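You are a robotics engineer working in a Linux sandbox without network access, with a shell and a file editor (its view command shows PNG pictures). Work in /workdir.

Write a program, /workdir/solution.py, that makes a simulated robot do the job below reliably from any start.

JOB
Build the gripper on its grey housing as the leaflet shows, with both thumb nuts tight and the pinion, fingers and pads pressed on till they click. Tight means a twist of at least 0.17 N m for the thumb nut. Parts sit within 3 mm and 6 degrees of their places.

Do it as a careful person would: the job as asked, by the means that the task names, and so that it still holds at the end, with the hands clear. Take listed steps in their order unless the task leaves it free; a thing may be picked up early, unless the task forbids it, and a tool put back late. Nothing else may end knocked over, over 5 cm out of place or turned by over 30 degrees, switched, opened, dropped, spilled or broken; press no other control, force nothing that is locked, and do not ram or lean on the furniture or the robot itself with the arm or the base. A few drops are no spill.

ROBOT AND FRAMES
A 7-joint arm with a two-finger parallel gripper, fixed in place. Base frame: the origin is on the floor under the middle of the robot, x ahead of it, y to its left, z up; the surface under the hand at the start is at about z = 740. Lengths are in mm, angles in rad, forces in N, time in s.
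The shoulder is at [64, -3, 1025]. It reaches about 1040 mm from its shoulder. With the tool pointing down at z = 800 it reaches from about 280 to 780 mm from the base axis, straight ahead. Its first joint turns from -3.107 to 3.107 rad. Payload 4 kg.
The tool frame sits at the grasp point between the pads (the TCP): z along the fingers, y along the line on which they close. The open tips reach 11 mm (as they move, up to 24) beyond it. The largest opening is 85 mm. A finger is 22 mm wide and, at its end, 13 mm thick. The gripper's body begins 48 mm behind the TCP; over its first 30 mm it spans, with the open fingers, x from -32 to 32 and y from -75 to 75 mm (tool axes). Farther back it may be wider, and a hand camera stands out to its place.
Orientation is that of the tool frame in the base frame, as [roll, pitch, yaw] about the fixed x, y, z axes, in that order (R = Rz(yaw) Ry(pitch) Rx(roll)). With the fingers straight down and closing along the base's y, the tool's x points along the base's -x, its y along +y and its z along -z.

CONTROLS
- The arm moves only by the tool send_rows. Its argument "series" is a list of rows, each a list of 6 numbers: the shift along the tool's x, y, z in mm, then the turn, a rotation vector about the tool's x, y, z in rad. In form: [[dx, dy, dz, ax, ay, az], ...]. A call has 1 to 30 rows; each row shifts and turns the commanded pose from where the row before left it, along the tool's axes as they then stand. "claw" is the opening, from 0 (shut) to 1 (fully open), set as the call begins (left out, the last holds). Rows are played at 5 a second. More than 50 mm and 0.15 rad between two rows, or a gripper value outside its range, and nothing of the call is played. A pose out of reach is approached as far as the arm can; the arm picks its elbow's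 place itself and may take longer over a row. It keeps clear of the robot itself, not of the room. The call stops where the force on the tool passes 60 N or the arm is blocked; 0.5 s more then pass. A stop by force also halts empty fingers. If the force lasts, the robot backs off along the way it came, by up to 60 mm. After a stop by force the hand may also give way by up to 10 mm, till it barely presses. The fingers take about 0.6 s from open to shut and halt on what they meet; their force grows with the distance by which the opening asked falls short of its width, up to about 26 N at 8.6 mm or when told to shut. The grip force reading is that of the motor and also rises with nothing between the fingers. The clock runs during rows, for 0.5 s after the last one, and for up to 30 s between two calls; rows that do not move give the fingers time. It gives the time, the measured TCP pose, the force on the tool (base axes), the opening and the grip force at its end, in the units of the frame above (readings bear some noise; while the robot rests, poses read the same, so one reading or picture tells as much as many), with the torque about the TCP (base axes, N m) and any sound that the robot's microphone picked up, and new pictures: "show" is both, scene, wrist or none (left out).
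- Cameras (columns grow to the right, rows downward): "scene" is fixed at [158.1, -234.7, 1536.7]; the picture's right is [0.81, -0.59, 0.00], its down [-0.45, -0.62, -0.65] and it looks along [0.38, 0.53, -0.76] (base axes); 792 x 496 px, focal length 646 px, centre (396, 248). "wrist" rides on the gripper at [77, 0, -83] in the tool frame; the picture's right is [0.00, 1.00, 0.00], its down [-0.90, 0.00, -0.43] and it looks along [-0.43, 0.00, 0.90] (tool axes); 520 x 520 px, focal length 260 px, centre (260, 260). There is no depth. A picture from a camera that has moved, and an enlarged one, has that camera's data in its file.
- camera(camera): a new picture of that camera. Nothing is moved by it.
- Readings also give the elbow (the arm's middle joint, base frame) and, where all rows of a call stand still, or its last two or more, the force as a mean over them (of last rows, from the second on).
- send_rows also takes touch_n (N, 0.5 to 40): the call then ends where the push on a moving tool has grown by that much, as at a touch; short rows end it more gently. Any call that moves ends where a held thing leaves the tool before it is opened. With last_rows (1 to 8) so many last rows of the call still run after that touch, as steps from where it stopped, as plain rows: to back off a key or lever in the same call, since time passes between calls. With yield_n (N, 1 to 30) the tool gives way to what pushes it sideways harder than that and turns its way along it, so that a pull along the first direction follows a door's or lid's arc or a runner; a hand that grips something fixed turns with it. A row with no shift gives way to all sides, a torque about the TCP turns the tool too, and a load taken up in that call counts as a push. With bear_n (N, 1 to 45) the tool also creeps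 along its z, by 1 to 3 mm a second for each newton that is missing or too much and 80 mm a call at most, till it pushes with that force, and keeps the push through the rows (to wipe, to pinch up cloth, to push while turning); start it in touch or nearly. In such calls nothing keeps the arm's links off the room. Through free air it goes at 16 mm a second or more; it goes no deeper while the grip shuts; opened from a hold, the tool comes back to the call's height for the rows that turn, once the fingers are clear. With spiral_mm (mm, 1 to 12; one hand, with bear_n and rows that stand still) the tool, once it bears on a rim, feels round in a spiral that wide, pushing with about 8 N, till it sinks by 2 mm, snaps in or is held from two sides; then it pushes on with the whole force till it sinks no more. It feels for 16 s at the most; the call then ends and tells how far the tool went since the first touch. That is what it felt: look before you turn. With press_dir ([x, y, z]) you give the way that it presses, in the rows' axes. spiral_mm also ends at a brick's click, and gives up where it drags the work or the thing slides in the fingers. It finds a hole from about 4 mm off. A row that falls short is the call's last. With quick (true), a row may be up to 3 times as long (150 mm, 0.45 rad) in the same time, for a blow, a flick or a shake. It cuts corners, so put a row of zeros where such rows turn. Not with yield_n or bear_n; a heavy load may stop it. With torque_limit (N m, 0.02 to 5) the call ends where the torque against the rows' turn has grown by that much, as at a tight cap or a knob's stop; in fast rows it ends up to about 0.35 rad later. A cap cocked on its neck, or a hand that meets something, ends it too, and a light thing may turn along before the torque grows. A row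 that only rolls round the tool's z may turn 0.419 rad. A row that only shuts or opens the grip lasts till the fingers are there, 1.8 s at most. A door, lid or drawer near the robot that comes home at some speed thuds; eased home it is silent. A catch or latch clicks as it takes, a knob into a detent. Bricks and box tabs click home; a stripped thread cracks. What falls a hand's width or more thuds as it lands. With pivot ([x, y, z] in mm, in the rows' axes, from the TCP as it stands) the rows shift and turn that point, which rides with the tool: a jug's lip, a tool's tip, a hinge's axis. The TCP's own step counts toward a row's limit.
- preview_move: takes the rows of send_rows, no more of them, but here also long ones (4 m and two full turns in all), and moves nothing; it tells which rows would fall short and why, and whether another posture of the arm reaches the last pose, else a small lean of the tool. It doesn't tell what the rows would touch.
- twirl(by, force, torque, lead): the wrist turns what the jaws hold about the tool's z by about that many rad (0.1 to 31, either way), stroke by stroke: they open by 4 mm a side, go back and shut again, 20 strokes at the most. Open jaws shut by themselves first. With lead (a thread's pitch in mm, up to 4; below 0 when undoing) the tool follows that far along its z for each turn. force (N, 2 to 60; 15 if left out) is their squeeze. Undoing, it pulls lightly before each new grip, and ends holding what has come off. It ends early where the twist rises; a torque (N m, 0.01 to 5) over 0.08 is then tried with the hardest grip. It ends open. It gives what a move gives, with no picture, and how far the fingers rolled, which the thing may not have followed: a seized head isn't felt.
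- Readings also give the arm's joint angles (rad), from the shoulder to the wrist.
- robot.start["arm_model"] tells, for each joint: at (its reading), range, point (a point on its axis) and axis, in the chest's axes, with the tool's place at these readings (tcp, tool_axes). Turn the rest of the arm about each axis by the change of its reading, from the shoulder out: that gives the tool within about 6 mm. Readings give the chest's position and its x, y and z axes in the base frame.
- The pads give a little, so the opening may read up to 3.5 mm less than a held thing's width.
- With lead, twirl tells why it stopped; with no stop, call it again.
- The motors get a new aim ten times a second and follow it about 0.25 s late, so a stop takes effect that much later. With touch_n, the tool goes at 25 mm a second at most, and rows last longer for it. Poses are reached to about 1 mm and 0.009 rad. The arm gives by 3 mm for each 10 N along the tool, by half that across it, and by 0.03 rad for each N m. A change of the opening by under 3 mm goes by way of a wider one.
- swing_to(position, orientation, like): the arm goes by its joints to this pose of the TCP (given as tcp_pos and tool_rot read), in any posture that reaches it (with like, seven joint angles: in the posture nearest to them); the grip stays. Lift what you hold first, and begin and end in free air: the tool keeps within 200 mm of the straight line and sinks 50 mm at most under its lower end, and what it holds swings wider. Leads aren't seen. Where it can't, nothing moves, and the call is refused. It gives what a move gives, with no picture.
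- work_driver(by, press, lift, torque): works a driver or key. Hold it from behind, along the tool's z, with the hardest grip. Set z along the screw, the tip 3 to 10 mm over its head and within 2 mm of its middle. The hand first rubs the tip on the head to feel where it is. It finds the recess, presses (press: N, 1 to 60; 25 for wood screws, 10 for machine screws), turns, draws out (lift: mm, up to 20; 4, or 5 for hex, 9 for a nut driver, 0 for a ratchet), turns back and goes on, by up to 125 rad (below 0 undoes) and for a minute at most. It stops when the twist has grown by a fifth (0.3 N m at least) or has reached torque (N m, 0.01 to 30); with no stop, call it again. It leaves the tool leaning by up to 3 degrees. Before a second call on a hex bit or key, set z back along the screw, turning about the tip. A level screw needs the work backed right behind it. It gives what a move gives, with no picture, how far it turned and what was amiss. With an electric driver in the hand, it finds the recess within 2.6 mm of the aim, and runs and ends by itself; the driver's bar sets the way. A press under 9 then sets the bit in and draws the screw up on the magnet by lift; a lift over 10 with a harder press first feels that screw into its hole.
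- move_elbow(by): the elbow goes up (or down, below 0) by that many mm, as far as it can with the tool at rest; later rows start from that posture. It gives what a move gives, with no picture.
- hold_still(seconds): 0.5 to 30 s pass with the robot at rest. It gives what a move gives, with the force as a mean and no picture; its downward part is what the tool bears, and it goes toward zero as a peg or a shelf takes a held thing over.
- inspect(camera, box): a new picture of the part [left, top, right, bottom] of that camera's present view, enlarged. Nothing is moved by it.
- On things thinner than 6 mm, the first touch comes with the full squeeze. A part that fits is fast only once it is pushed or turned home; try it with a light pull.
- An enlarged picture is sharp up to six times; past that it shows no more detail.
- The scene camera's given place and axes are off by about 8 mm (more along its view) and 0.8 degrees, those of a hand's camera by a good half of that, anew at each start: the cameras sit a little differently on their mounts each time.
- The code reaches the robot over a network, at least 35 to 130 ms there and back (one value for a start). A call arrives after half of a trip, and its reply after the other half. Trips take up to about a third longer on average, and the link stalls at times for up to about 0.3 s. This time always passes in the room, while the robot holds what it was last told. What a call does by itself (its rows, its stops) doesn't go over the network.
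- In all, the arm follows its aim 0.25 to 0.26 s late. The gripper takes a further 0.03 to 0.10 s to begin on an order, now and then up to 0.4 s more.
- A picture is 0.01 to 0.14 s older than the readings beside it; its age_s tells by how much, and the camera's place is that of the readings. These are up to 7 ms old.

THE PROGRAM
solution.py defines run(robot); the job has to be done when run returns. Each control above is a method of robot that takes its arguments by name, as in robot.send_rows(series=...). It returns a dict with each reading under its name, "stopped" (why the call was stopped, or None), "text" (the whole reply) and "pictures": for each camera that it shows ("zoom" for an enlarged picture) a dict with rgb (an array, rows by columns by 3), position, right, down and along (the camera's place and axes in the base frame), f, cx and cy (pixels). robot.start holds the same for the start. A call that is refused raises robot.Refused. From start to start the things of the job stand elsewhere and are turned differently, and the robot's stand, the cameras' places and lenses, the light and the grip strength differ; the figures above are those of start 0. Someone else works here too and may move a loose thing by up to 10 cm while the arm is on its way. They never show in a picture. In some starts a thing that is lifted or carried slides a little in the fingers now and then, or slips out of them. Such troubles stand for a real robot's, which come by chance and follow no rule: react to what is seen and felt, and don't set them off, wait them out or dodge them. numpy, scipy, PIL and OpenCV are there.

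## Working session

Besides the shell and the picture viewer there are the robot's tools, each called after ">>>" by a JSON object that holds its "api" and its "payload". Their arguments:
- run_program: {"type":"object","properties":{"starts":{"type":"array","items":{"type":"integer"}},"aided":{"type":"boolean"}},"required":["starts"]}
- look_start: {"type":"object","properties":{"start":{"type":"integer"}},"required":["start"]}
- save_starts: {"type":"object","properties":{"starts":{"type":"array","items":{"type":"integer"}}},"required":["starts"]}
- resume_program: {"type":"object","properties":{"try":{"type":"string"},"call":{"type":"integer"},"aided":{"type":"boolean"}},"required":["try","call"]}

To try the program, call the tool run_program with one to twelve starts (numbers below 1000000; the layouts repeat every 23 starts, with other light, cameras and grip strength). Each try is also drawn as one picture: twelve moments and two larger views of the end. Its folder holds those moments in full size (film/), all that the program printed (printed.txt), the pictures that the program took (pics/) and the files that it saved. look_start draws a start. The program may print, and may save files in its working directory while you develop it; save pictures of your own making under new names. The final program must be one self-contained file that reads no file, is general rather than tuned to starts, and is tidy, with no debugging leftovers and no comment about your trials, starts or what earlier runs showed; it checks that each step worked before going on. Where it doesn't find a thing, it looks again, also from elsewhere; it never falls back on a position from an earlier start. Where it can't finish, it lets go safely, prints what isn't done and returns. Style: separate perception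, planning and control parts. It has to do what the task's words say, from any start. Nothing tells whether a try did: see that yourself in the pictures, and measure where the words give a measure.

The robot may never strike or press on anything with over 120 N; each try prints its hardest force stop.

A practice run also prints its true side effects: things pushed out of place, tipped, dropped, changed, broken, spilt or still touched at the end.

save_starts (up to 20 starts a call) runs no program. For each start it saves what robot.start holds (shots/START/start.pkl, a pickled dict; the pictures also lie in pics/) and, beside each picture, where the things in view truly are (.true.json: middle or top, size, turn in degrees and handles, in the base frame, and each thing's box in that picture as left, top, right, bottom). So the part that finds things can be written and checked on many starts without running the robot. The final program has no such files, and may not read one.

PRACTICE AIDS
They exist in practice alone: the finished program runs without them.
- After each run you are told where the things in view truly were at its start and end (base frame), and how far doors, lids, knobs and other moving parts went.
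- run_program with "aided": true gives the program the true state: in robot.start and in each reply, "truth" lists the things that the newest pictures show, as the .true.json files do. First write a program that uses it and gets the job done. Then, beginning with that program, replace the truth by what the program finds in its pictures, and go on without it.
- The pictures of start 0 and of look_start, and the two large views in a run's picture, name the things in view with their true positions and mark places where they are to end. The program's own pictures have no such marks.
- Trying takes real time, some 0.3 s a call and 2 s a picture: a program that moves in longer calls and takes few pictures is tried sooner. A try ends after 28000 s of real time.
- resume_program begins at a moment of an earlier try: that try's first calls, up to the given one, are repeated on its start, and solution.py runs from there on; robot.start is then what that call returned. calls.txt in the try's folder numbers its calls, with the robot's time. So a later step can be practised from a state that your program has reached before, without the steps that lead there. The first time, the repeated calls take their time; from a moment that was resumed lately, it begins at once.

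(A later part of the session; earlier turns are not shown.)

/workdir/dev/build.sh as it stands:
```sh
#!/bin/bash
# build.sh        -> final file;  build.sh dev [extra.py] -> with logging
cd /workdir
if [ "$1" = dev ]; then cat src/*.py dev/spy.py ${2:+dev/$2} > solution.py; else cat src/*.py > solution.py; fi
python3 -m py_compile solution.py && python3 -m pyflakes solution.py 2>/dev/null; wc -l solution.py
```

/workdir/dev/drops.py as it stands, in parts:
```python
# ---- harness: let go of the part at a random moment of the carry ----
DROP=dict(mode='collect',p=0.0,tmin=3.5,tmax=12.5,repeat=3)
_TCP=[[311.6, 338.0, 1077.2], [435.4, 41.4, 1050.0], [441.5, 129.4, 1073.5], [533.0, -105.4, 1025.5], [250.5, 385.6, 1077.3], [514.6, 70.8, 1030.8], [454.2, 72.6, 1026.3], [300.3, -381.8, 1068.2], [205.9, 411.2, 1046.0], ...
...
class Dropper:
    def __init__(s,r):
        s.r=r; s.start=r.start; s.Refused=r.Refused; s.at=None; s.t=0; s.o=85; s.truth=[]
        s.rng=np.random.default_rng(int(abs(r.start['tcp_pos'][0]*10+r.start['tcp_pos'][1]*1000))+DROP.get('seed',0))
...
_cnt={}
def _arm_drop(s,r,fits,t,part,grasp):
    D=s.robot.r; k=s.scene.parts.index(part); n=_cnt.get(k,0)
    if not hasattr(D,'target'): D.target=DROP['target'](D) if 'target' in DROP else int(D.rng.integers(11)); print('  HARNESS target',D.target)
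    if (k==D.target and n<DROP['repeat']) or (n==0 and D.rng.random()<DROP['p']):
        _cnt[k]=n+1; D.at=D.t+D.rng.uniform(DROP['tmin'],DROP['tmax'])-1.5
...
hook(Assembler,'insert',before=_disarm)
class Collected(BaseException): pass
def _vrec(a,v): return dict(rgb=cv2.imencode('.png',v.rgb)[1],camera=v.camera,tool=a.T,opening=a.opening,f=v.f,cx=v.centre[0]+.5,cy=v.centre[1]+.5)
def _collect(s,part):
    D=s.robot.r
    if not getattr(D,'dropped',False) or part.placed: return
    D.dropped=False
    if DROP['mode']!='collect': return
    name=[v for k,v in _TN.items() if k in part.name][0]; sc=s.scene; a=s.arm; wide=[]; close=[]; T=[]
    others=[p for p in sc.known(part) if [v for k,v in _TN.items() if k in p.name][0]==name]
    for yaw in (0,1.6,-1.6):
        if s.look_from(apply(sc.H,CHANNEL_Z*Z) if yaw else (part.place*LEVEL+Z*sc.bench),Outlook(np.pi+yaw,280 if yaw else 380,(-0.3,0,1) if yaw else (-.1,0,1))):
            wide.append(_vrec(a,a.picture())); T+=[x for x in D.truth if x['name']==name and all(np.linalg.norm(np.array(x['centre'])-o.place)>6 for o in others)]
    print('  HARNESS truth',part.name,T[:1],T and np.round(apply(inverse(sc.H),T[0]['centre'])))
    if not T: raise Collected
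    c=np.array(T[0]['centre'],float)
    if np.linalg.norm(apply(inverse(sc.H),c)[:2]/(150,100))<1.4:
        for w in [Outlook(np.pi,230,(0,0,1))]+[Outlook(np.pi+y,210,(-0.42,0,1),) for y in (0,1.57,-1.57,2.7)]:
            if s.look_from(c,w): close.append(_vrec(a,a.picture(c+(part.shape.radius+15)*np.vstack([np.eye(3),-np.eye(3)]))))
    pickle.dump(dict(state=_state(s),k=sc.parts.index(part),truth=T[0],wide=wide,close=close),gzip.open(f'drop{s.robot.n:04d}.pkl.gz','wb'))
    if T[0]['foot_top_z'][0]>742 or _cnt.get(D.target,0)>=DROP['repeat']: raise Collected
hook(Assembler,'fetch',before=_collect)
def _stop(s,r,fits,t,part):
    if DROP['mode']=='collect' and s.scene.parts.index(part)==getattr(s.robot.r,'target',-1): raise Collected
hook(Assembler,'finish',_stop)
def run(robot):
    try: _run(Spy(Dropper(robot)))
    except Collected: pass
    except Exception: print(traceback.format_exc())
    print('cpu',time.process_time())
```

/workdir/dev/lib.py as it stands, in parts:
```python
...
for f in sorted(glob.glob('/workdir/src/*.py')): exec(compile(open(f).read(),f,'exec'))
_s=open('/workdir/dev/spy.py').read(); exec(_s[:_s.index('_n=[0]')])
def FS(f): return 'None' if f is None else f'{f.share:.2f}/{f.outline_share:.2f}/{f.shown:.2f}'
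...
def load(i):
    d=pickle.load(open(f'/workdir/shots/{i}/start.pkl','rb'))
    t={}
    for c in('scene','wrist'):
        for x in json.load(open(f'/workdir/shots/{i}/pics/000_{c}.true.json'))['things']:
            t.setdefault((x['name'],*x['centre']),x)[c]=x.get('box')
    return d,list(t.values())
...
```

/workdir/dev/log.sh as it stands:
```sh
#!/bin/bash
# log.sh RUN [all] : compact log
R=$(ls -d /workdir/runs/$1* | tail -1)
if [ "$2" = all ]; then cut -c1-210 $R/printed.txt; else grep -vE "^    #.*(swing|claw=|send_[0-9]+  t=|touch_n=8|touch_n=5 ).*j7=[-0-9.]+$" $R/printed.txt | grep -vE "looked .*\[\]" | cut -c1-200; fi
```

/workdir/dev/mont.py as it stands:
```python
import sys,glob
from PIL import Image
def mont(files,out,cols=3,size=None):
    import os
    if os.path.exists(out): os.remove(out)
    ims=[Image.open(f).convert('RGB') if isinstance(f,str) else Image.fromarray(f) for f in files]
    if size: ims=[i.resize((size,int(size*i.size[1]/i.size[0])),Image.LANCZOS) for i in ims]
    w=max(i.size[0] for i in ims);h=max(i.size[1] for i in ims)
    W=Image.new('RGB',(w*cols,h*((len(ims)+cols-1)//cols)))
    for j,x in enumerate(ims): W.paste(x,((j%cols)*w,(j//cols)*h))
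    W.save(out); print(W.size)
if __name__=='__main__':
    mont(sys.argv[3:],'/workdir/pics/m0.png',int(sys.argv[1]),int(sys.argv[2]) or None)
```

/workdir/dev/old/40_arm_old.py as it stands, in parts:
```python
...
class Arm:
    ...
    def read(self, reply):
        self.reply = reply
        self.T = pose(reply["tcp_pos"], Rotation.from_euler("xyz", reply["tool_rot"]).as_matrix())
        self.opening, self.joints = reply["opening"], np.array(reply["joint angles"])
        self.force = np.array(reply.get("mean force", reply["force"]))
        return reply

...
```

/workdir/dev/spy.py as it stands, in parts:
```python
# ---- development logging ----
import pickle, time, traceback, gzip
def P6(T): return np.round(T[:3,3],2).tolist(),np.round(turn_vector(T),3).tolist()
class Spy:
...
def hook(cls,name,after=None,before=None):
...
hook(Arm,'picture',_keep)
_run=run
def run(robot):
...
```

```bash
cd /workdir; for d in runs/025_*; do echo $d; grep -E "HARNESS|Trouble|Traceback" $d/printed.txt | uniq -c | cut -c1-250 | head -14; ls $d | grep drop; done
```

```text
runs/025_start0
      1   HARNESS truth servo [{'name': 'servo', 'centre': [670.0, 104.0, 764.0], 'size': [40.0, 20.0, 49.0], 'yaw': 35.0, 'tilt': 0, 'foot_top_z': [740.0, 789.0]}] [116.  98.  24.]
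      1 Trouble: the blue rack is not where it was seen.
      2 Trouble: the part slipped out of the fingers.
     13 Trouble: there is no way to take the thumb nut at the red end.
drop0050.pkl.gz
runs/025_start1
      1   HARNESS truth servo [{'name': 'servo', 'centre': [244.0, 454.0, 764.0], 'size': [40.0, 20.0, 49.0], 'yaw': 157.0, 'tilt': 0, 'foot_top_z': [740.0, 789.0]}] [-278. -128.   24.]
drop0081.pkl.gz
runs/025_start11
      1   HARNESS truth servo [{'name': 'servo', 'centre': [251.0, 568.0, 764.0], 'size': [40.0, 20.0, 49.0], 'yaw': -125.0, 'tilt': 0, 'foot_top_z': [740.0, 789.0]}] [-254.  -43.   24.]
drop0060.pkl.gz
runs/025_start2
      1   HARNESS truth servo [{'name': 'servo', 'centre': [571.0, 263.0, 764.0], 'size': [40.0, 20.0, 49.0], 'yaw': 10.0, 'tilt': 0, 'foot_top_z': [740.0, 789.0]}] [-143.   49.   23.]
      1 Trouble: the part slipped out of the fingers.
drop0052.pkl.gz
runs/025_start4
      1   HARNESS truth servo [{'name': 'servo', 'centre': [640.0, 454.0, 764.0], 'size': [40.0, 20.0, 49.0], 'yaw': 146.0, 'tilt': 0, 'foot_top_z': [740.0, 789.0]}] [-334.   68.   24.]
      1 Trouble: the thumb nut at the blue end is not where it was seen.
drop0044.pkl.gz
runs/025_start5
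      1   HARNESS truth servo [{'name': 'servo', 'centre': [419.0, 275.0, 764.0], 'size': [40.0, 20.0, 49.0], 'yaw': -173.0, 'tilt': 0, 'foot_top_z': [740.0, 789.0]}] [ -55. -103.   23.]
drop0053.pkl.gz
```

```bash
cd /workdir; grep -n -B7 -A12 "slipped" runs/025_start0/printed.txt | cut -c1-230; echo; grep -n -B14 -A8 "slipped" runs/025_start2/printed.txt | cut -c1-230; grep -l "slipped" runs/0*/printed.txt
```

```text
264-    #250 send_3 touch_n=8 t=846 p=[610.0, 95.1, 787.8] F=[-0.5, 0.2, -0.2] M=-0.01 o=39.1 j3=0.02 j7=-1.49
265-  confirm thumb nut at the red end 0.94/0.94/1.00 ([0.2, 0.27, -0.0], [0.0, 0.0, -0.001]) d045_confirm_thumb_nut_a
266-    #252 swing  t=847 p=[609.4, 94.3, 788.1] F=[0.1, 0.5, 0.3] M=0.0 o=39.1 j3=0.02 j7=-1.49
267-    #253 send_6 touch_n=5 t=849 p=[609.3, 95.5, 767.2] F=[-0.6, 0.0, 0.2] M=-0.03 o=39.1 j3=0.02 j7=-1.48
268-    #254 send_1 claw=0 t=850 p=[609.3, 95.5, 767.3] F=[0.02, 0.04, -0.09] M=0.0 o=24.6 j3=0.02 j7=-1.48
269-    #255 send_2  t=850 p=[609.9, 94.6, 791.5] F=[0.9, 0.7, 0.3] M=0.01 o=24.6 j3=0.03 j7=-1.48
270-    #256 send_30  t=852 p=[610.2, 94.8, 791.4] F=[0.9, 0.9, 0.3] M=-0.02 o=0.0 j3=0.03 j7=-1.48 stopped in row 1: the held thing left the tool; the commanded pose is now t
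271:Trouble: the part slipped out of the fingers.
272-    #257 send_3  t=853 p=[607.3, 96.6, 873.6] F=[-0.1, 0.7, -0.5] M=0.0 o=0.0 j3=0.04 j7=-1.48
273-== thumb nut at the red end (call 257, t=853, cpu 170)
274-    #258 swing  t=858 p=[569.6, 85.4, 986.1] F=[0.5, -0.6, 0.0] M=0.0 o=0.0 j3=-0.01 j7=0.00
275-  tell thumb nut at the red end 0.60/0.68/0.98 n=8 1.4s ([565.8, 101.8, 746.9], 0, 0) [48, 1, -26, 65, -7, -35, -35, -50] d046_tell_thumb_nut_a
276-  looked 1.9s unsure: []
277-    #261 swing  t=863 p=[542.6, 96.2, 877.2] F=[-0.4, 0.1, 0.3] M=-0.03 o=0.0 j3=-0.02 j7=-0.01
278-  looked 0.2s unsure: []
279-  confirm thumb nut at the red end 0.74/0.87/0.98 ([0.09, 0.71, 0.0], [-0.0, -0.0, 0.0]) d047_confirm_thumb_nut_a
280-  fitting thumb nut at the red end 0.3s None
281-== thumb nut at the red end (call 263, t=863, cpu 173)
282-  shifting thumb nut at the red end 3.7s (24.6, 39, 2.28, 'tilt', 7, 7, 'esc', [0.0, 0.0, 0.0], ([624.99, 3.48, 739.94], [0.0, 0.0, 1.571]))
283-    #264 send_1 claw=0.454 t=868 p=[542.6, 96.1, 877.3] F=[-0.03, -0.07, -0.2] M=0.0 o=38.9 j3=-0.02 j7=-0.01
--
347-    #326 send_3 touch_n=8 t=993 p=[627.8, 1.5, 787.9] F=[0.9, 0.5, 0.4] M=0.02 o=39.2 j3=0.02 j7=-0.04
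348-  confirm thumb nut at the red end 0.63/0.67/1.00 ([0.9, -0.87, 0.0], [-0.0, -0.0, 0.001]) d068_confirm_thumb_nut_a
349-    #328 swing  t=995 p=[629.7, 1.2, 788.4] F=[0.9, -0.7, 0.3] M=-0.02 o=39.2 j3=0.02 j7=-0.04
350-    #329 send_6 touch_n=5 t=997 p=[629.5, 1.1, 767.3] F=[-0.4, -0.3, 0.0] M=0.0 o=39.2 j3=0.02 j7=-0.04
351-    #330 send_1 claw=0 t=998 p=[629.5, 1.1, 767.7] F=[-0.1, 0.02, 0.19] M=-0.01 o=23.8 j3=0.02 j7=-0.04
352-    #331 send_2  t=999 p=[630.7, 0.5, 792.7] F=[0.1, -0.3, -0.4] M=0.0 o=23.8 j3=0.02 j7=-0.04
353-    #332 send_22  t=1002 p=[611.5, 98.1, 895.5] F=[-0.1, 2.8, -0.2] M=0.03 o=0.1 j3=-0.14 j7=0.30 stopped in row 12: the held thing left the tool; the commanded pose is now 
354:Trouble: the part slipped out of the fingers.
355-    #333 send_1  t=1002 p=[612.1, 95.1, 895.1] F=[-0.3, -0.07, -0.16] M=-0.01 o=0.1 j3=-0.13 j7=0.30
356-== thumb nut at the red end (call 333, t=1002, cpu 209)
357-    #334 swing  t=1004 p=[570.2, 89.6, 985.7] F=[0.6, -1.3, 0.9] M=0.02 o=0.1 j3=-0.02 j7=-0.00
358-  tell thumb nut at the red end 1.00/1.00/0.86 n=8 1.2s ([622.9, 45.1, 752.3], -151, 90) [115, 78, -7, 5, 122, 78, 78, 122] d069_tell_thumb_nut_a
359-  looked 1.7s unsure: []
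360-    #337 swing  t=1008 p=[614.3, 42.8, 883.3] F=[0.7, -0.9, -1.9] M=-0.03 o=0.1 j3=0.01 j7=0.02
361-  looked 0.2s unsure: []
362-  confirm thumb nut at the red end 0.99/1.00/0.82 ([0.07, -0.55, 0.84], [-0.003, -0.0, -0.0]) d070_confirm_thumb_nut_a
363-  fitting thumb nut at the red end 0.0s None
364-== thumb nut at the red end (call 339, t=1008, cpu 211)
365-  shifting thumb nut at the red end 473.9s None
366-  fitting thumb nut at the red end 0.0s None

170-  confirm cover 0.81/0.71/1.00 ([-1.17, 1.22, -0.0], [-0.0, -0.0, -0.009]) d032_confirm_cover
171-  fitting cover 0.1s (58, 72, 22, 0.11, [0.0, 0.0, 0.0])
172-    #170 send_1 claw=0.847 t=414 p=[678.5, 116.5, 960.7] F=[-0.19, 0.25, 0.05] M=-0.01 o=72.3 j3=0.02 j7=0.00
173-    #171 swing  t=419 p=[665.4, 105.9, 867.9] F=[-0.3, -0.1, 0.0] M=0.03 o=72.3 j3=0.02 j7=-1.22
174-    #172 send_3 touch_n=8 t=422 p=[665.9, 107.2, 785.3] F=[0.3, 0.3, -0.7] M=0.0 o=72.3 j3=0.03 j7=-1.22
175-  confirm cover 0.96/0.97/0.92 ([-0.13, -0.34, -0.0], [0.0, -0.0, 0.001]) d033_confirm_cover
176-    #174 swing  t=424 p=[665.2, 106.6, 784.2] F=[0.0, -0.1, -0.2] M=-0.01 o=72.3 j3=0.03 j7=-1.22
177-    #175 send_6 touch_n=5 t=425 p=[666.0, 105.8, 762.1] F=[1.0, 0.1, -0.6] M=0.0 o=72.3 j3=0.03 j7=-1.22
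178-    #176 send_1 claw=0 t=427 p=[666.1, 105.8, 762.4] F=[-0.01, 0.13, 0.3] M=0.01 o=58.1 j3=0.03 j7=-1.22
179-    #177 send_2  t=428 p=[666.2, 106.5, 786.7] F=[-0.3, -0.3, -1.3] M=-0.01 o=58.1 j3=0.03 j7=-1.22
180-    #178 send_30  t=435 p=[522.3, 120.0, 881.7] F=[-0.1, 0.2, -1.5] M=0.02 o=58.1 j3=-0.67 j7=0.92
181-    #179 send_1  t=436 p=[522.3, 120.1, 881.7] F=[0.42, 0.26, -1.99] M=0.0 o=58.1 j3=-0.67 j7=0.92
182-    #180 swing  t=438 p=[521.6, 120.5, 882.4] F=[-0.1, -0.3, -2.6] M=0.03 o=58.1 j3=0.01 j7=1.33
183-    #181 send_1 touch_n=8 t=440 p=[522.7, 120.8, 871.0] F=[0.4, 0.5, -0.6] M=0.01 o=0.1 j3=0.01 j7=1.33 stopped in row 1: the held thing left the tool; the commanded pose is now t
184:Trouble: the part slipped out of the fingers.
185-    #182 send_1  t=441 p=[522.7, 120.8, 871.1] F=[0.33, 0.23, 0.31] M=-0.01 o=0.1 j3=0.01 j7=1.33
186-== cover (call 182, t=441, cpu 91)
187-    #183 swing  t=445 p=[479.2, 114.9, 989.6] F=[-0.5, 0.3, 0.1] M=0.02 o=0.1 j3=0.03 j7=-0.00
188-  looked 8.9s unsure: ['cover']
189-    #185 swing  t=460 p=[523.5, 77.1, 990.2] F=[0.0, -0.6, -0.3] M=-0.01 o=0.1 j3=-0.01 j7=1.59
190-  tell cover 0.00/0.00/0.15 n=12 6.9s ([1047.4, -467.7, 834.9], 156, 90) [-471, -411, -131, -165, -112, -123, -107, -118, -158, -158, -158, -158] d034_tell_cover
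191-  tell cover 0.00/0.00/0.39 n=12 6.5s ([885.0, -251.5, 834.9], 44, 90) [-251, -249, -485, -460, -139, -139, -139, -139, -249, -248, -248, -249] d035_tell_cover
192-  looked 29.6s unsure: ['cover']
runs/018_start2/printed.txt
runs/020_start17/printed.txt
runs/020_start22/printed.txt
runs/024_start36/printed.txt
runs/025_start0/printed.txt
runs/025_start2/printed.txt
```

```bash
cd /workdir; sed -n 283,347p runs/025_start0/printed.txt | grep -v "^    #.*swing" | cut -c1-200; cd runs/025_start0; python3 ../../dev/mont.py 4 390 d045* d046* d047* d05[0-1]* d06[789]* ; ls d04[5-9]* d05* d06* | tr '\n' ' '
```

```text
    #264 send_1 claw=0.454 t=868 p=[542.6, 96.1, 877.3] F=[-0.03, -0.07, -0.2] M=0.0 o=38.9 j3=-0.02 j7=-0.01
    #266 send_3 touch_n=8 t=879 p=[565.1, 96.3, 789.1] F=[0.5, -0.5, -0.6] M=0.02 o=38.9 j3=-0.02 j7=-1.69
  confirm thumb nut at the red end 0.69/0.74/1.00 ([-0.94, -3.21, -0.0], [-0.0, 0.0, 0.0]) d048_confirm_thumb_nut_a
    #269 send_6 touch_n=5 t=883 p=[564.6, 97.3, 766.3] F=[-0.1, -0.2, 1.1] M=-0.01 o=38.9 j3=-0.02 j7=-1.68
    #270 send_1 claw=0 t=884 p=[564.6, 97.2, 766.3] F=[-0.05, -0.12, 0.1] M=-0.03 o=24.3 j3=-0.02 j7=-1.68
    #271 send_2  t=885 p=[565.7, 95.6, 790.2] F=[0.1, 0.7, -0.5] M=-0.02 o=24.3 j3=-0.01 j7=-1.69
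    #272 send_24  t=890 p=[627.3, 3.2, 829.8] F=[-0.7, -0.3, 0.0] M=0.01 o=24.3 j3=-0.30 j7=-0.28
    #274 send_2 touch_n=8 t=895 p=[627.8, 1.6, 781.6] F=[-0.5, 0.1, 0.7] M=0.0 o=24.3 j3=-0.01 j7=-0.12
  inhand thumb nut at the red end [('0.61/0.59/0.88', [-0.09, -0.05, -0.34], [-0.0, 0.0, 0.0]), ('0.61/0.53/0.89', [-0.97, 0.01, 1.59], [0.0, 0.001, -0.003]), ('0.85/0.95/0.89', [-1.98, -0.02, 4.37], 
    #276 send_7 touch_n=3 t=897 p=[633.1, 1.7, 767.3] F=[-0.2, 0.7, -0.3] M=0.01 o=24.3 j3=-0.01 j7=-0.12
    #277 send_1 claw=0.38 t=898 p=[633.0, 1.6, 767.4] F=[0.3, 0.1, 0.14] M=0.02 o=32.1 j3=-0.01 j7=-0.12
    #278 send_2  t=899 p=[636.9, 1.8, 791.9] F=[-0.7, 0.2, -0.2] M=-0.03 o=32.1 j3=-0.01 j7=-0.12
== thumb nut at the red end (call 278, t=899, cpu 179)
    #279 send_3  t=900 p=[636.2, 0.9, 875.3] F=[-0.5, 0.4, -0.9] M=-0.03 o=32.1 j3=-0.01 j7=-0.12
  looked 0.3s unsure: []
  confirm thumb nut at the red end 0.61/0.44/0.98 ([-2.03, -3.2, -0.0], [-0.0, 0.0, 0.001]) d050_confirm_thumb_nut_a
  tell thumb nut at the red end 0.70/0.77/0.98 n=8 1.1s ([628.3, 2.3, 746.9], 0, 0) [85, -11, 0, 85, -18, 0, -9, -33] d051_tell_thumb_nut_a
  looked 1.6s unsure: ['thumb nut at the red end']
  tell thumb nut at the red end 0.78/0.69/0.98 n=8 0.9s ([627.5, 2.2, 746.9], 0, 0) [78, -16, -26, 88, -2, -6, 13, -3] d052_tell_thumb_nut_a
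  looked 1.3s unsure: ['thumb nut at the red end']
  tell thumb nut at the red end 0.73/0.80/0.98 n=8 1.2s ([627.8, 1.6, 746.9], -12, 0) [93, -23, -23, 82, -5, -22, -36, -35] d053_tell_thumb_nut_a
  looked 1.5s unsure: ['thumb nut at the red end']
  tell thumb nut at the red end 0.72/0.53/0.98 n=8 1.2s ([627.5, 1.9, 746.9], 0, 0) [64, -28, 6, 64, -7, 1, -14, -22] d054_tell_thumb_nut_a
  looked 1.7s unsure: ['thumb nut at the red end']
  tell thumb nut at the red end 0.71/0.78/0.98 n=8 1.2s ([628.1, 2.2, 746.9], 0, 0) [84, -21, 29, 94, -11, -32, 6, 1] d055_tell_thumb_nut_a
  looked 1.7s unsure: ['thumb nut at the red end']
  tell thumb nut at the red end 0.73/0.79/1.00 n=8 1.1s ([628.5, 4.4, 746.9], -6, 0) [-41, 39, 121, 111, 6, -50, -43, -24] d056_tell_thumb_nut_a
  looked 2.0s unsure: ['thumb nut at the red end']
  tell thumb nut at the red end 0.52/0.73/0.98 n=8 1.2s ([628.1, 1.7, 746.9], 0, 0) [-20, -43, 7, 45, 20, -3, -14, -5] d057_tell_thumb_nut_a
  looked 1.7s unsure: ['thumb nut at the red end']
  tell thumb nut at the red end 0.23/0.67/0.79 n=10 1.3s ([803.7, 546.1, 752.3], 177, 90) [-27, -22, -27, -14, -53, -64, -27, -18, -50, -20] d058_tell_thumb_nut_a
  tell thumb nut at the red end 0.28/0.69/0.94 n=7 0.9s ([753.7, 546.3, 752.3], 177, 90) [-57, -46, -119, -48, -3, -41, -55] d059_tell_thumb_nut_a
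  tell thumb nut at the red end 0.30/0.00/0.91 n=7 0.8s ([700.9, 545.0, 752.3], 180, 90) [-55, -44, -107, -41, -72, -40, -52] d060_tell_thumb_nut_a
  tell thumb nut at the red end 0.30/0.79/0.87 n=7 1.0s ([658.4, 546.3, 752.3], -180, 90) [-41, 5, -92, -33, -63, -18, -37] d061_tell_thumb_nut_a
  looked 5.1s unsure: ['thumb nut at the red end']
  tell thumb nut at the red end 0.60/0.59/1.00 n=8 1.1s ([627.2, 7.0, 746.9], 0, 0) [12, -21, 60, 67, -45, 6, -3, -3] d062_tell_thumb_nut_a
  tell thumb nut at the red end 0.29/0.06/0.86 n=9 1.4s ([891.8, 525.8, 752.3], 18, 90) [-104, -59, -100, -107, -102, -39, -59, -74, -115] d063_tell_thumb_nut_a
  looked 3.4s unsure: ['thumb nut at the red end']
  tell thumb nut at the red end 0.67/0.68/1.00 n=8 1.3s ([629.3, 3.3, 746.9], 0, 0) [10, 3, 84, 89, -5, 0, -18, 10] d064_tell_thumb_nut_a
  tell thumb nut at the red end 0.18/0.23/0.30 n=8 1.2s ([329.2, 555.8, 752.3], 52, 90) [-85, -102, -70, -53, -54, -60, -24, -46] d065_tell_thumb_nut_a
  looked 3.1s unsure: ['thumb nut at the red end']
  tell thumb nut at the red end 0.71/0.90/1.00 n=11 1.4s ([626.7, 2.7, 746.9], 12, 0) [120, 120, 3, -25, 3, -25, 107, -60, -77, -42, -67] d066_tell_thumb_nut_a
  looked 2.0s unsure: []
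  looked 0.2s unsure: []
  confirm thumb nut at the red end 0.74/0.82/1.00 ([1.78, -1.09, 0.0], [-0.0, -0.0, 0.0]) d067_confirm_thumb_nut_a
  fitting thumb nut at the red end 0.1s (24.6, 39, 22, 0.0, [0.0, 0.0, 0.0])
    #324 send_1 claw=0.454 t=988 p=[617.8, 1.5, 878.5] F=[-0.24, 0.06, -0.04] M=-0.01 o=39.2 j3=0.01 j7=0.01
    #326 send_3 touch_n=8 t=993 p=[627.8, 1.5, 787.9] F=[0.9, 0.5, 0.4] M=0.02 o=39.2 j3=0.02 j7=-0.04
(1560, 780)
d045_confirm_thumb_nut_a.jpg d046_tell_thumb_nut_a.jpg d047_confirm_thumb_nut_a.jpg d048_confirm_thumb_nut_a.jpg d049_hand_thumb_nut_a.jpg d050_confirm_thumb_nut_a.jpg d051_tell_thumb_nut_a.jpg d052_tell_thumb_nut_a.jpg d053_tell_thumb_nut_a.jpg d054_tell_thumb_nut_a.jpg d055_tell_thumb_nut_a.jpg d056_tell_thumb_nut_a.jpg d057_tell_thumb_nut_a.jpg d058_tell_thumb_nut_a.jpg d059_tell_thumb_nut_a.jpg d060_tell_thumb_nut_a.jpg d061_tell_thumb_nut_a.jpg d062_tell_thumb_nut_a.jpg d063_tell_thumb_nut_a.jpg d064_tell_thumb_nut_a.jpg d065_tell_thumb_nut_a.jpg d066_tell_thumb_nut_a.jpg d067_confirm_thumb_nut_a.jpg d068_confirm_thumb_nut_a.jpg d069_tell_thumb_nut_a.jpg 
```

View /workdir/pics/m0.png

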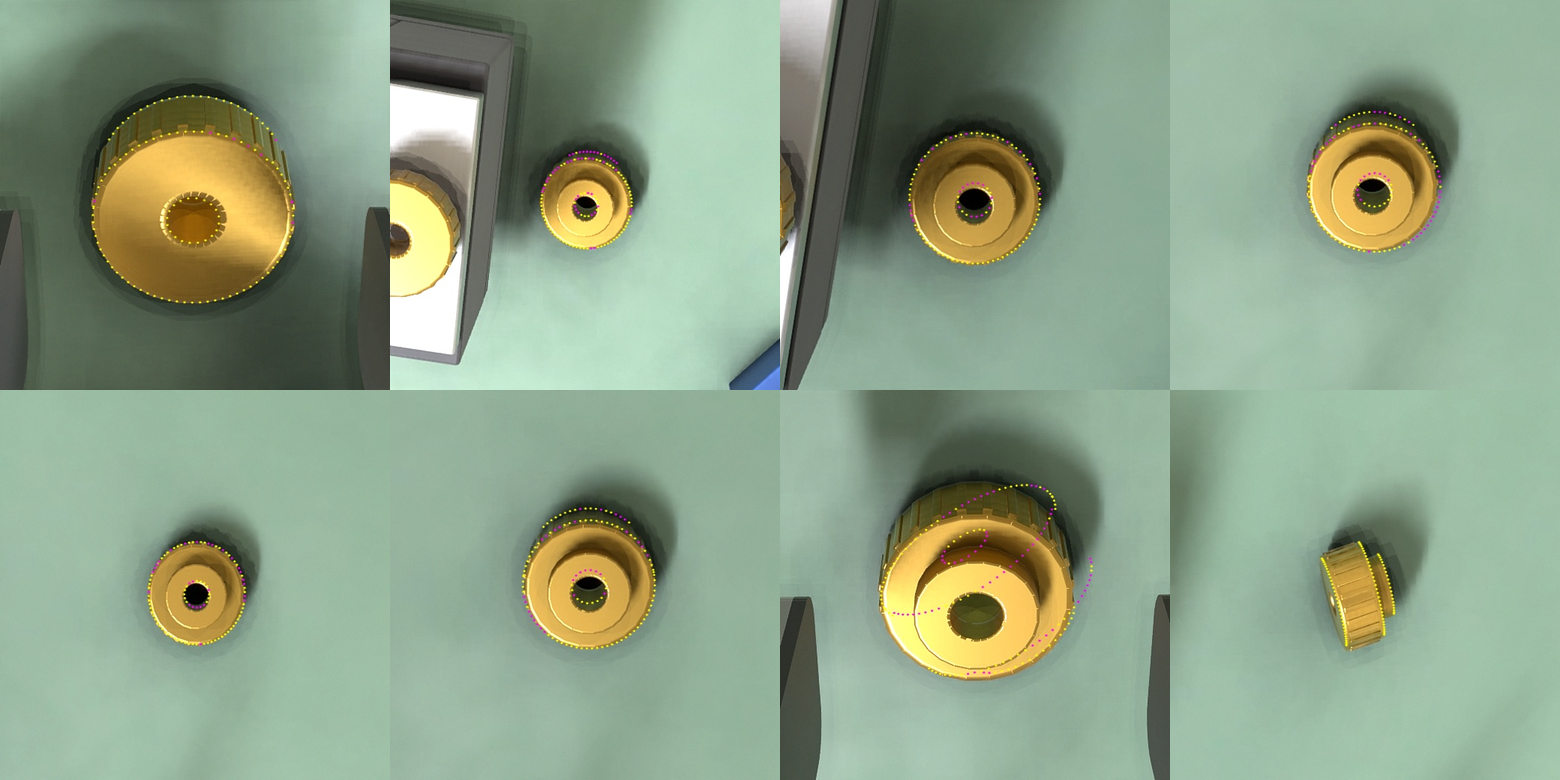

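```bash
cd /workdir/dev; python3 - <<'EOF'
s=open('drops.py').read()
s=s.replace("s.at=None; s.t=0;","s.at=None; s.target=None; s.dropped=False; s.t=0;")
s=s.replace("if not hasattr(D,'target'):","if D.target is None:")
s=s.replace("class Collected(BaseException): pass\n","")
s=s[:s.index("def run(robot):")]+"_wrap=lambda r:Spy(Dropper(r))\n"
s=s.replace("if T[0]['foot_top_z'][0]>742 or _cnt.get(D.target,0)>=DROP['repeat']: raise Collected","if T[0]['foot_top_z'][0]>742 or T[0]['tilt']>5 or _cnt.get(D.target,0)>=DROP['repeat']: raise Collected")
s=s.replace("if not getattr(D,'dropped',False) or part.placed: return","if not (D.dropped or getattr(part,'real',0)) or part.placed: return\n    part.real=0")
s=s.replace("hook(Assembler,'fetch',before=_collect)","hook(Assembler,'fetch',before=_collect)\nhook(Assembler,'lose_load',before=lambda s:s.load and setattr(s.load.part,'real',1))")
s=s.replace("tmin=3.5,tmax=12.5","tmin=5.5,tmax=12.5")
open('drops.py','w').write(s)
s=open('spy.py').read()
s=s.replace("import pickle, time, traceback, gzip\n","""import pickle, time, traceback, gzip, builtins
_log=[None]
def print(*a,**k):
    if _log[0] is None: _log[0]=open('log.txt','w',buffering=1)
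    builtins.print(*a,file=_log[0])
    if str(a[0]).startswith(('Stopped','Not done','The gripper','Traceback','cpu')): builtins.print(*a)
class Collected(BaseException): pass
CPU_LIMIT=900
def _guard(*a):
    if time.process_time()>CPU_LIMIT: print('Stopped: CPU GUARD'); raise SystemExit
""")
s=s[:s.index("_run=run")]+"""hook(Planner,'holds',before=_guard); hook(Scene,'look_round',before=_guard)
_run=run; _wrap=Spy
def run(robot):
    try: _run(_wrap(robot))
    except (Collected,SystemExit): pass
    except Exception: print(traceback.format_exc())
    print('cpu',round(time.process_time()))
"""
open('spy.py','w').write(s)
s=open('log.sh').read().replace('printed.txt','log.txt'); open('log.sh','w').write(s)
s=open('lib.py').read().replace("exec(_s[:_s.index('_n=[0]')])","exec(_s[_s.index('def P6'):_s.index('_n=[0]')])"); open('lib.py','w').write(s)
EOF
./build.sh dev drops.py
```

```text
2218 solution.py
```

>>> {"api": "run_program", "payload": {"starts": [0,1,2,3,4,11,12,13], "aided": true}}

```text
start 0: the program ran to its end; ended at 889 s after 234 calls; force stops 0; side effects: none; picture: runs/026_start0/film.png
truly, at the start (base frame, mm): servo middle [670.0, 104.0, 764.0], turned 35.0 degrees; slotted cover middle [407.0, 291.0, 744.0], turned -11.0 degrees; toothed rack middle [542.0, 411.0, 757.0], turned 92.0 degrees; toothed rack middle [443.0, 130.0, 757.0], turned -150.0 degrees; pinion middle [655.0, 439.0, 749.0], turned 7.0 degrees; gripper finger middle [417.0, 553.0, 783.0], turned -137.0 degrees; rubber pad middle [479.0, 476.0, 752.0], turned -86.0 degrees; thumb nut middle [655.0, -7.0, 747.0], turned -10.0 degrees; gripper finger middle [518.0, 35.0, 783.0], turned 54.0 degrees; sensor pad middle [575.0, -100.0, 752.0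], turned 160.0 degrees; thumb nut middle [610.0, 94.0, 747.0], turned 4.0 degrees
truly, at the end (base frame, mm): slotted cover middle [407.0, 291.0, 744.0], turned -11.0 degrees; gripper finger middle [417.0, 553.0, 783.0], turned -137.0 degrees; rubber pad middle [479.0, 476.0, 752.0], turned -86.0 degrees; thumb nut middle [655.0, -7.0, 747.0], turned -10.0 degrees; gripper finger middle [518.0, 35.0, 783.0], turned 54.0 degrees; sensor pad middle [575.0, -100.0, 752.0], turned 160.0 degrees
Stopped: the servo was not found.
Not done: servo, pinion, blue rack, red rack, cover, thumb nut at the blue end, thumb nut at the red end, blue finger, red finger, sensor pad, rubber pad
cpu 566

start 1: the program ran to its end; ended at 314 s after 136 calls; force stops 0; side effects: none; picture: runs/026_start1/film.png
truly, at the start (base frame, mm): servo middle [449.0, 433.0, 764.0], turned 36.0 degrees; slotted cover middle [580.0, 420.0, 744.0], turned -45.0 degrees; toothed rack middle [336.0, 344.0, 757.0], turned -172.0 degrees; toothed rack middle [662.0, 160.0, 757.0], turned -12.0 degrees; pinion middle [561.0, 239.0, 749.0], turned 39.0 degrees; gripper finger middle [379.0, 518.0, 783.0], turned -48.0 degrees; rubber pad middle [503.0, 521.0, 752.0], turned 58.0 degrees; thumb nut middle [487.0, 140.0, 747.0], turned -179.0 degrees; gripper finger middle [613.0, 490.0, 783.0], turned 42.0 degrees; sensor pad middle [710.0, 397.0, 752.0], turned -132.0 degrees; thumb nut middle [580.0, 59.0, 747.0], turned -176.0 degrees
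truly, at the end (base frame, mm): servo middle [525.0, 354.0, 790.0], turned -45.0 degrees; toothed rack middle [336.0, 344.0, 757.0], turned -172.0 degrees; toothed rack middle [662.0, 160.0, 757.0], turned -12.0 degrees; pinion middle [532.0, 347.0, 817.0], turned -163.0 degrees; gripper finger middle [379.0, 518.0, 783.0], turned -48.0 degrees; rubber pad middle [503.0, 521.0, 752.0], turned 58.0 degrees; thumb nut middle [487.0, 140.0, 747.0], turned -179.0 degrees; gripper finger middle [613.0, 490.0, 783.0], turned 42.0 degrees; sensor pad middle [710.0, 397.0, 752.0], turned -132.0 degrees; thumb nut middle [580.0, 59.0, 747.0], turned -176.0 degrees; leaflet middle [801.0, 571.0, 873.0], turned -44.0 degrees
Not done: pinion, blue rack, red rack, cover, thumb nut at the blue end, thumb nut at the red end, blue finger, red finger, sensor pad, rubber pad
cpu 56

start 2: the program ran to its end; ended at 237 s after 110 calls; force stops 0; side effects: none; picture: runs/026_start2/film.png
truly, at the start (base frame, mm): servo middle [571.0, 263.0, 764.0], turned 10.0 degrees; slotted cover middle [665.0, 106.0, 744.0], turned 119.0 degrees; toothed rack middle [427.0, 193.0, 757.0], turned -79.0 degrees; toothed rack middle [608.0, -74.0, 757.0], turned 126.0 degrees; pinion middle [630.0, 320.0, 749.0], turned 64.0 degrees; gripper finger middle [350.0, 170.0, 783.0], turned 3.0 degrees; rubber pad middle [472.0, 463.0, 752.0], turned 132.0 degrees; thumb nut middle [491.0, -139.0, 747.0], turned 71.0 degrees; gripper finger middle [320.0, 90.0, 783.0], turned 69.0 degrees; sensor pad middle [390.0, -8.0, 752.0], turned -8.0 degrees; thumb nut middle [720.0, -31.0, 747.0], turned -77.0 degrees
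truly, at the end (base frame, mm): servo middle [522.0, 130.0, 790.0], turned -91.0 degrees; slotted cover middle [665.0, 106.0, 744.0], turned 119.0 degrees; toothed rack middle [427.0, 193.0, 757.0], turned -79.0 degrees; toothed rack middle [533.0, 120.0, 821.0], turned 90.0 degrees; pinion middle [522.0, 120.0, 816.0], turned 37.0 degrees; gripper finger middle [350.0, 170.0, 783.0], turned 3.0 degrees; rubber pad middle [472.0, 463.0, 752.0], turned 132.0 degrees; thumb nut middle [491.0, -139.0, 747.0], turned 71.0 degrees; gripper finger middle [320.0, 90.0, 783.0], turned 69.0 degrees; sensor pad middle [390.0, -8.0, 752.0], turned -8.0 degrees; thumb nut middle [720.0, -31.0, 747.0], turned -77.0 degrees; leaflet middle [862.0, 91.0, 873.0], turned -92.0 degrees
Not done: red rack, cover, thumb nut at the blue end, thumb nut at the red end, blue finger, red finger, sensor pad, rubber pad
cpu 55

start 3: the program ran to its end; ended at 339 s after 146 calls; force stops 0; side effects: none; picture: runs/026_start3/film.png
truly, at the start (base frame, mm): servo middle [423.0, 500.0, 764.0], turned 45.0 degrees; slotted cover middle [632.0, 248.0, 744.0], turned -92.0 degrees; toothed rack middle [661.0, 417.0, 757.0], turned 26.0 degrees; toothed rack middle [459.0, 99.0, 757.0], turned -44.0 degrees; pinion middle [527.0, 494.0, 749.0], turned 90.0 degrees; gripper finger middle [589.0, 590.0, 783.0], turned 88.0 degrees; rubber pad middle [700.0, 212.0, 752.0], turned 3.0 degrees; thumb nut middle [641.0, 100.0, 747.0], turned -14.0 degrees; gripper finger middle [513.0, 414.0, 783.0], turned 109.0 degrees; sensor pad middle [545.0, 124.0, 752.0], turned 159.0 degrees; thumb nut middle [392.0, 244.0, 747.0], turned 14.0 degrees
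truly, at the end (base frame, mm): servo middle [522.0, 280.0, 790.0], turned -90.0 degrees; slotted cover middle [632.0, 248.0, 744.0], turned -92.0 degrees; toothed rack middle [512.0, 270.0, 821.0], turned -90.0 degrees; toothed rack middle [532.0, 270.0, 821.0], turned 90.0 degrees; pinion middle [522.0, 270.0, 816.0], turned 64.0 degrees; gripper finger middle [589.0, 590.0, 783.0], turned 88.0 degrees; rubber pad middle [700.0, 212.0, 752.0], turned 3.0 degrees; thumb nut middle [641.0, 100.0, 747.0], turned -14.0 degrees; gripper finger middle [513.0, 414.0, 783.0], turned 109.0 degrees; sensor pad middle [545.0, 124.0, 752.0], turned 159.0 degrees; thumb nut middle [392.0, 244.0, 747.0], turned 14.0 degrees; leaflet middle [862.0, 301.0, 873.0], turned -89.0 degrees
Not done: red rack, cover, thumb nut at the blue end, thumb nut at the red end, blue finger, red finger, sensor pad, rubber pad
cpu 59

start 4: the program ran to its end; ended at 497 s after 207 calls; force stops 0; side effects: none; picture: runs/026_start4/film.png
truly, at the start (base frame, mm): servo middle [640.0, 454.0, 764.0], turned 146.0 degrees; slotted cover middle [646.0, 253.0, 744.0], turned 104.0 degrees; toothed rack middle [476.0, 179.0, 757.0], turned -30.0 degrees; toothed rack middle [695.0, -214.0, 757.0], turned -53.0 degrees; pinion middle [498.0, 330.0, 749.0], turned 2.0 degrees; gripper finger middle [456.0, 276.0, 783.0], turned 28.0 degrees; rubber pad middle [758.0, 209.0, 752.0], turned 179.0 degrees; thumb nut middle [402.0, 74.0, 747.0], turned 111.0 degrees; gripper finger middle [724.0, -4.0, 783.0], turned 166.0 degrees; sensor pad middle [456.0, -3.0, 752.0], turned 13.0 degrees; thumb nut middle [554.0, -48.0, 747.0], turned 166.0 degrees
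truly, at the end (base frame, mm): servo middle [572.0, 130.0, 790.0], turned -90.0 degrees; slotted cover middle [572.0, 120.0, 819.0], turned 90.0 degrees; toothed rack middle [562.0, 119.0, 821.0], turned -90.0 degrees; toothed rack middle [582.0, 120.0, 821.0], turned 90.0 degrees; pinion middle [572.0, 120.0, 816.0], turned -13.0 degrees; gripper finger middle [456.0, 276.0, 783.0], turned 28.0 degrees; rubber pad middle [758.0, 209.0, 752.0], turned 179.0 degrees; thumb nut middle [402.0, 74.0, 747.0], turned 111.0 degrees; gripper finger middle [724.0, -4.0, 783.0], turned 166.0 degrees; sensor pad middle [456.0, -3.0, 752.0], turned 13.0 degrees; thumb nut middle [554.0, -48.0, 747.0], turned 166.0 degrees; leaflet middle [890.0, 206.0, 873.0], turned -88.0 degrees
Not done: cover, thumb nut at the blue end, thumb nut at the red end, blue finger, red finger, sensor pad, rubber pad
cpu 134

start 11: the program ran to its end; ended at 204 s after 87 calls; force stops 0; side effects: none; picture: runs/026_start11/film.png
truly, at the start (base frame, mm): servo middle [251.0, 568.0, 764.0], turned -125.0 degrees; slotted cover middle [498.0, 549.0, 744.0], turned -169.0 degrees; toothed rack middle [299.0, 416.0, 757.0], turned -35.0 degrees; toothed rack middle [681.0, 442.0, 757.0], turned 134.0 degrees; pinion middle [334.0, 503.0, 749.0], turned 5.0 degrees; gripper finger middle [328.0, 299.0, 783.0], turned 80.0 degrees; rubber pad middle [342.0, 702.0, 752.0], turned 150.0 degrees; thumb nut middle [614.0, 434.0, 747.0], turned -73.0 degrees; gripper finger middle [659.0, 344.0, 783.0], turned -48.0 degrees; sensor pad middle [567.0, 284.0, 752.0], turned 0.0 degrees; thumb nut middle [506.0, 314.0, 747.0], turned -167.0 degrees
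truly, at the end (base frame, mm): servo middle [519.0, 500.0, 751.0], turned 10.0 degrees; slotted cover middle [498.0, 549.0, 744.0], turned -169.0 degrees; toothed rack middle [299.0, 416.0, 757.0], turned -35.0 degrees; toothed rack middle [681.0, 442.0, 757.0], turned 134.0 degrees; pinion middle [334.0, 503.0, 749.0], turned 5.0 degrees; gripper finger middle [328.0, 299.0, 783.0], turned 80.0 degrees; rubber pad middle [342.0, 702.0, 752.0], turned 150.0 degrees; thumb nut middle [614.0, 434.0, 747.0], turned -73.0 degrees; gripper finger middle [659.0, 344.0, 783.0], turned -48.0 degrees; sensor pad middle [567.0, 284.0, 752.0], turned 0.0 degrees; thumb nut middle [443.0, 265.0, 747.0], turned -78.0 degrees; leaflet middle [695.0, 669.0, 873.0], turned -46.0 degrees
Not done: servo, pinion, blue rack, red rack, cover, thumb nut at the blue end, thumb nut at the red end, blue finger, red finger, sensor pad, rubber pad
cpu 39

start 12: the program ran to its end; ended at 263 s after 136 calls; force stops 0; side effects: none; picture: runs/026_start12/film.png
truly, at the start (base frame, mm): servo middle [378.0, -314.0, 764.0], turned -125.0 degrees; slotted cover middle [542.0, -462.0, 744.0], turned 21.0 degrees; toothed rack middle [710.0, -290.0, 757.0], turned 57.0 degrees; toothed rack middle [407.0, -610.0, 757.0], turned 156.0 degrees; pinion middle [753.0, -78.0, 749.0], turned -132.0 degrees; gripper finger middle [421.0, -370.0, 783.0], turned -177.0 degrees; rubber pad middle [868.0, -185.0, 752.0], turned 95.0 degrees; thumb nut middle [596.0, -196.0, 747.0], turned -95.0 degrees; gripper finger middle [610.0, -274.0, 783.0], turned -4.0 degrees; sensor pad middle [367.0, -510.0, 752.0], turned -158.0 degrees; thumb nut middle [293.0, -197.0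, 747.0], turned -151.0 degrees
truly, at the end (base frame, mm): servo middle [532.0, -277.0, 790.0], turned -135.0 degrees; slotted cover middle [542.0, -462.0, 744.0], turned 21.0 degrees; toothed rack middle [710.0, -290.0, 757.0], turned 57.0 degrees; toothed rack middle [407.0, -610.0, 757.0], turned 156.0 degrees; pinion middle [525.0, -284.0, 816.0], turned -160.0 degrees; gripper finger middle [421.0, -370.0, 783.0], turned -177.0 degrees; rubber pad middle [868.0, -185.0, 752.0], turned 95.0 degrees; thumb nut middle [541.0, -96.0, 747.0], turned -166.0 degrees; gripper finger middle [610.0, -274.0, 783.0], turned -4.0 degrees; sensor pad middle [367.0, -510.0, 752.0], turned -158.0 degrees; thumb nut middle [293.0, -197.0, 747.0], turned -151.0 degrees; leaflet middle [755.0, -530.0, 873.0], turned -134.0 degrees
Not done: blue rack, red rack, cover, thumb nut at the blue end, thumb nut at the red end, blue finger, red finger, sensor pad, rubber pad
cpu 63

start 13: the program ran to its end; ended at 293 s after 125 calls; force stops 0; side effects: none; picture: runs/026_start13/film.png
truly, at the start (base frame, mm): servo middle [451.0, -6.0, 764.0], turned -117.0 degrees; slotted cover middle [641.0, 237.0, 744.0], turned 135.0 degrees; toothed rack middle [387.0, 190.0, 757.0], turned 72.0 degrees; toothed rack middle [467.0, -132.0, 757.0], turned -29.0 degrees; pinion middle [415.0, 504.0, 749.0], turned 139.0 degrees; gripper finger middle [641.0, 552.0, 783.0], turned 16.0 degrees; rubber pad middle [382.0, 324.0, 752.0], turned 155.0 degrees; thumb nut middle [306.0, 32.0, 747.0], turned 90.0 degrees; gripper finger middle [534.0, 389.0, 783.0], turned 26.0 degrees; sensor pad middle [428.0, 99.0, 752.0], turned -46.0 degrees; thumb nut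 middle [573.0, -140.0, 747.0], turned 67.0 degrees
truly, at the end (base frame, mm): servo middle [522.0, 230.0, 790.0], turned -90.0 degrees; slotted cover middle [641.0, 237.0, 744.0], turned 135.0 degrees; toothed rack middle [387.0, 190.0, 757.0], turned 72.0 degrees; toothed rack middle [498.0, 73.0, 748.0], turned 35.0 degrees; pinion middle [522.0, 220.0, 816.0], turned 116.0 degrees; gripper finger middle [641.0, 552.0, 783.0], turned 16.0 degrees; rubber pad middle [382.0, 324.0, 752.0], turned 155.0 degrees; thumb nut middle [306.0, 32.0, 747.0], turned 90.0 degrees; gripper finger middle [534.0, 389.0, 783.0], turned 26.0 degrees; sensor pad middle [428.0, 99.0, 752.0], turned -46.0 degrees; thumb nut middle [573.0, -140.0, 747.0], turned 67.0 degrees
Not done: blue rack, red rack, cover, thumb nut at the blue end, thumb nut at the red end, blue finger, red finger, sensor pad, rubber pad
cpu 51
```

```bash
cd /workdir; for d in runs/026_*; do echo $d; grep -E "HARNESS (truth|drop)|Trouble|Traceback" $d/log.txt | grep -v "slipped out"| uniq -c | sed "s/'name': //;s/'size.*'yaw'//" | cut -c1-200 | head -14; ls $d | grep drop | tr '\n' ' '; done; python3 dev/mont.py 2 792 runs/026_start0/film/*1[01]*.png runs/026_start11/film/*1[01]*.png; ls runs/026_start0/film
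```

```text
runs/026_start0
      1   HARNESS drop at [570.3, 225.1, 979.1]
      1   HARNESS truth servo [{'servo', 'centre': [633.0, 136.0, 764.0], : 4.0, 'tilt': 0, 'foot_top_z': [740.0, 789.0]}] [84. 61. 24.]
drop0069.pkl.gz runs/026_start1
      1   HARNESS drop at [531.7, 348.2, 870.9]
      1   HARNESS truth pinion [{'pinion', 'centre': [532.0, 347.0, 817.0], : -163.0, 'tilt': 0, 'foot_top_z': [808.0, 826.0]}] [ 1. -0. 77.]
drop0133.pkl.gz runs/026_start11
      1   HARNESS drop at [453.3, 424.5, 866.8]
      1   HARNESS truth servo [{'servo', 'centre': [519.0, 500.0, 751.0], : 10.0, 'tilt': 89, 'foot_top_z': [740.0, 761.0]}] [-17.  99.  11.]
drop0084.pkl.gz runs/026_start12
runs/026_start13
      1   HARNESS drop at [520.1, 218.1, 991.4]
      1   HARNESS truth blue rack [{'toothed rack', 'centre': [498.0, 73.0, 748.0], : 35.0, 'tilt': 133, 'foot_top_z': [724.0, 773.0]}] [147. -23.   7.]
drop0122.pkl.gz runs/026_start2
runs/026_start3
      1   HARNESS drop at [520.8, 308.4, 863.4]
      1   HARNESS truth red rack [{'toothed rack', 'centre': [512.0, 270.0, 821.0], : -90.0, 'tilt': 0, 'foot_top_z': [804.0, 838.0]}] [  0. -10.  80.]
drop0143.pkl.gz runs/026_start4
      1 Trouble: the red rack is not where it was seen.
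      1   HARNESS drop at [572.2, 120.1, 869.1]
      1   HARNESS truth cover [{'slotted cover', 'centre': [572.0, 120.0, 819.0], : 90.0, 'tilt': 0, 'foot_top_z': [815.0, 823.0]}] [ 0.  0. 79.]
drop0204.pkl.gz (1584, 1485)
00_0s.png
01_36s.png
02_73s.png
03_106s.png
04_152s.png
05_203s.png
06_261s.png
07_345s.png
08_444s.png
09_583s.png
10_733s.png
11_889s.png
```

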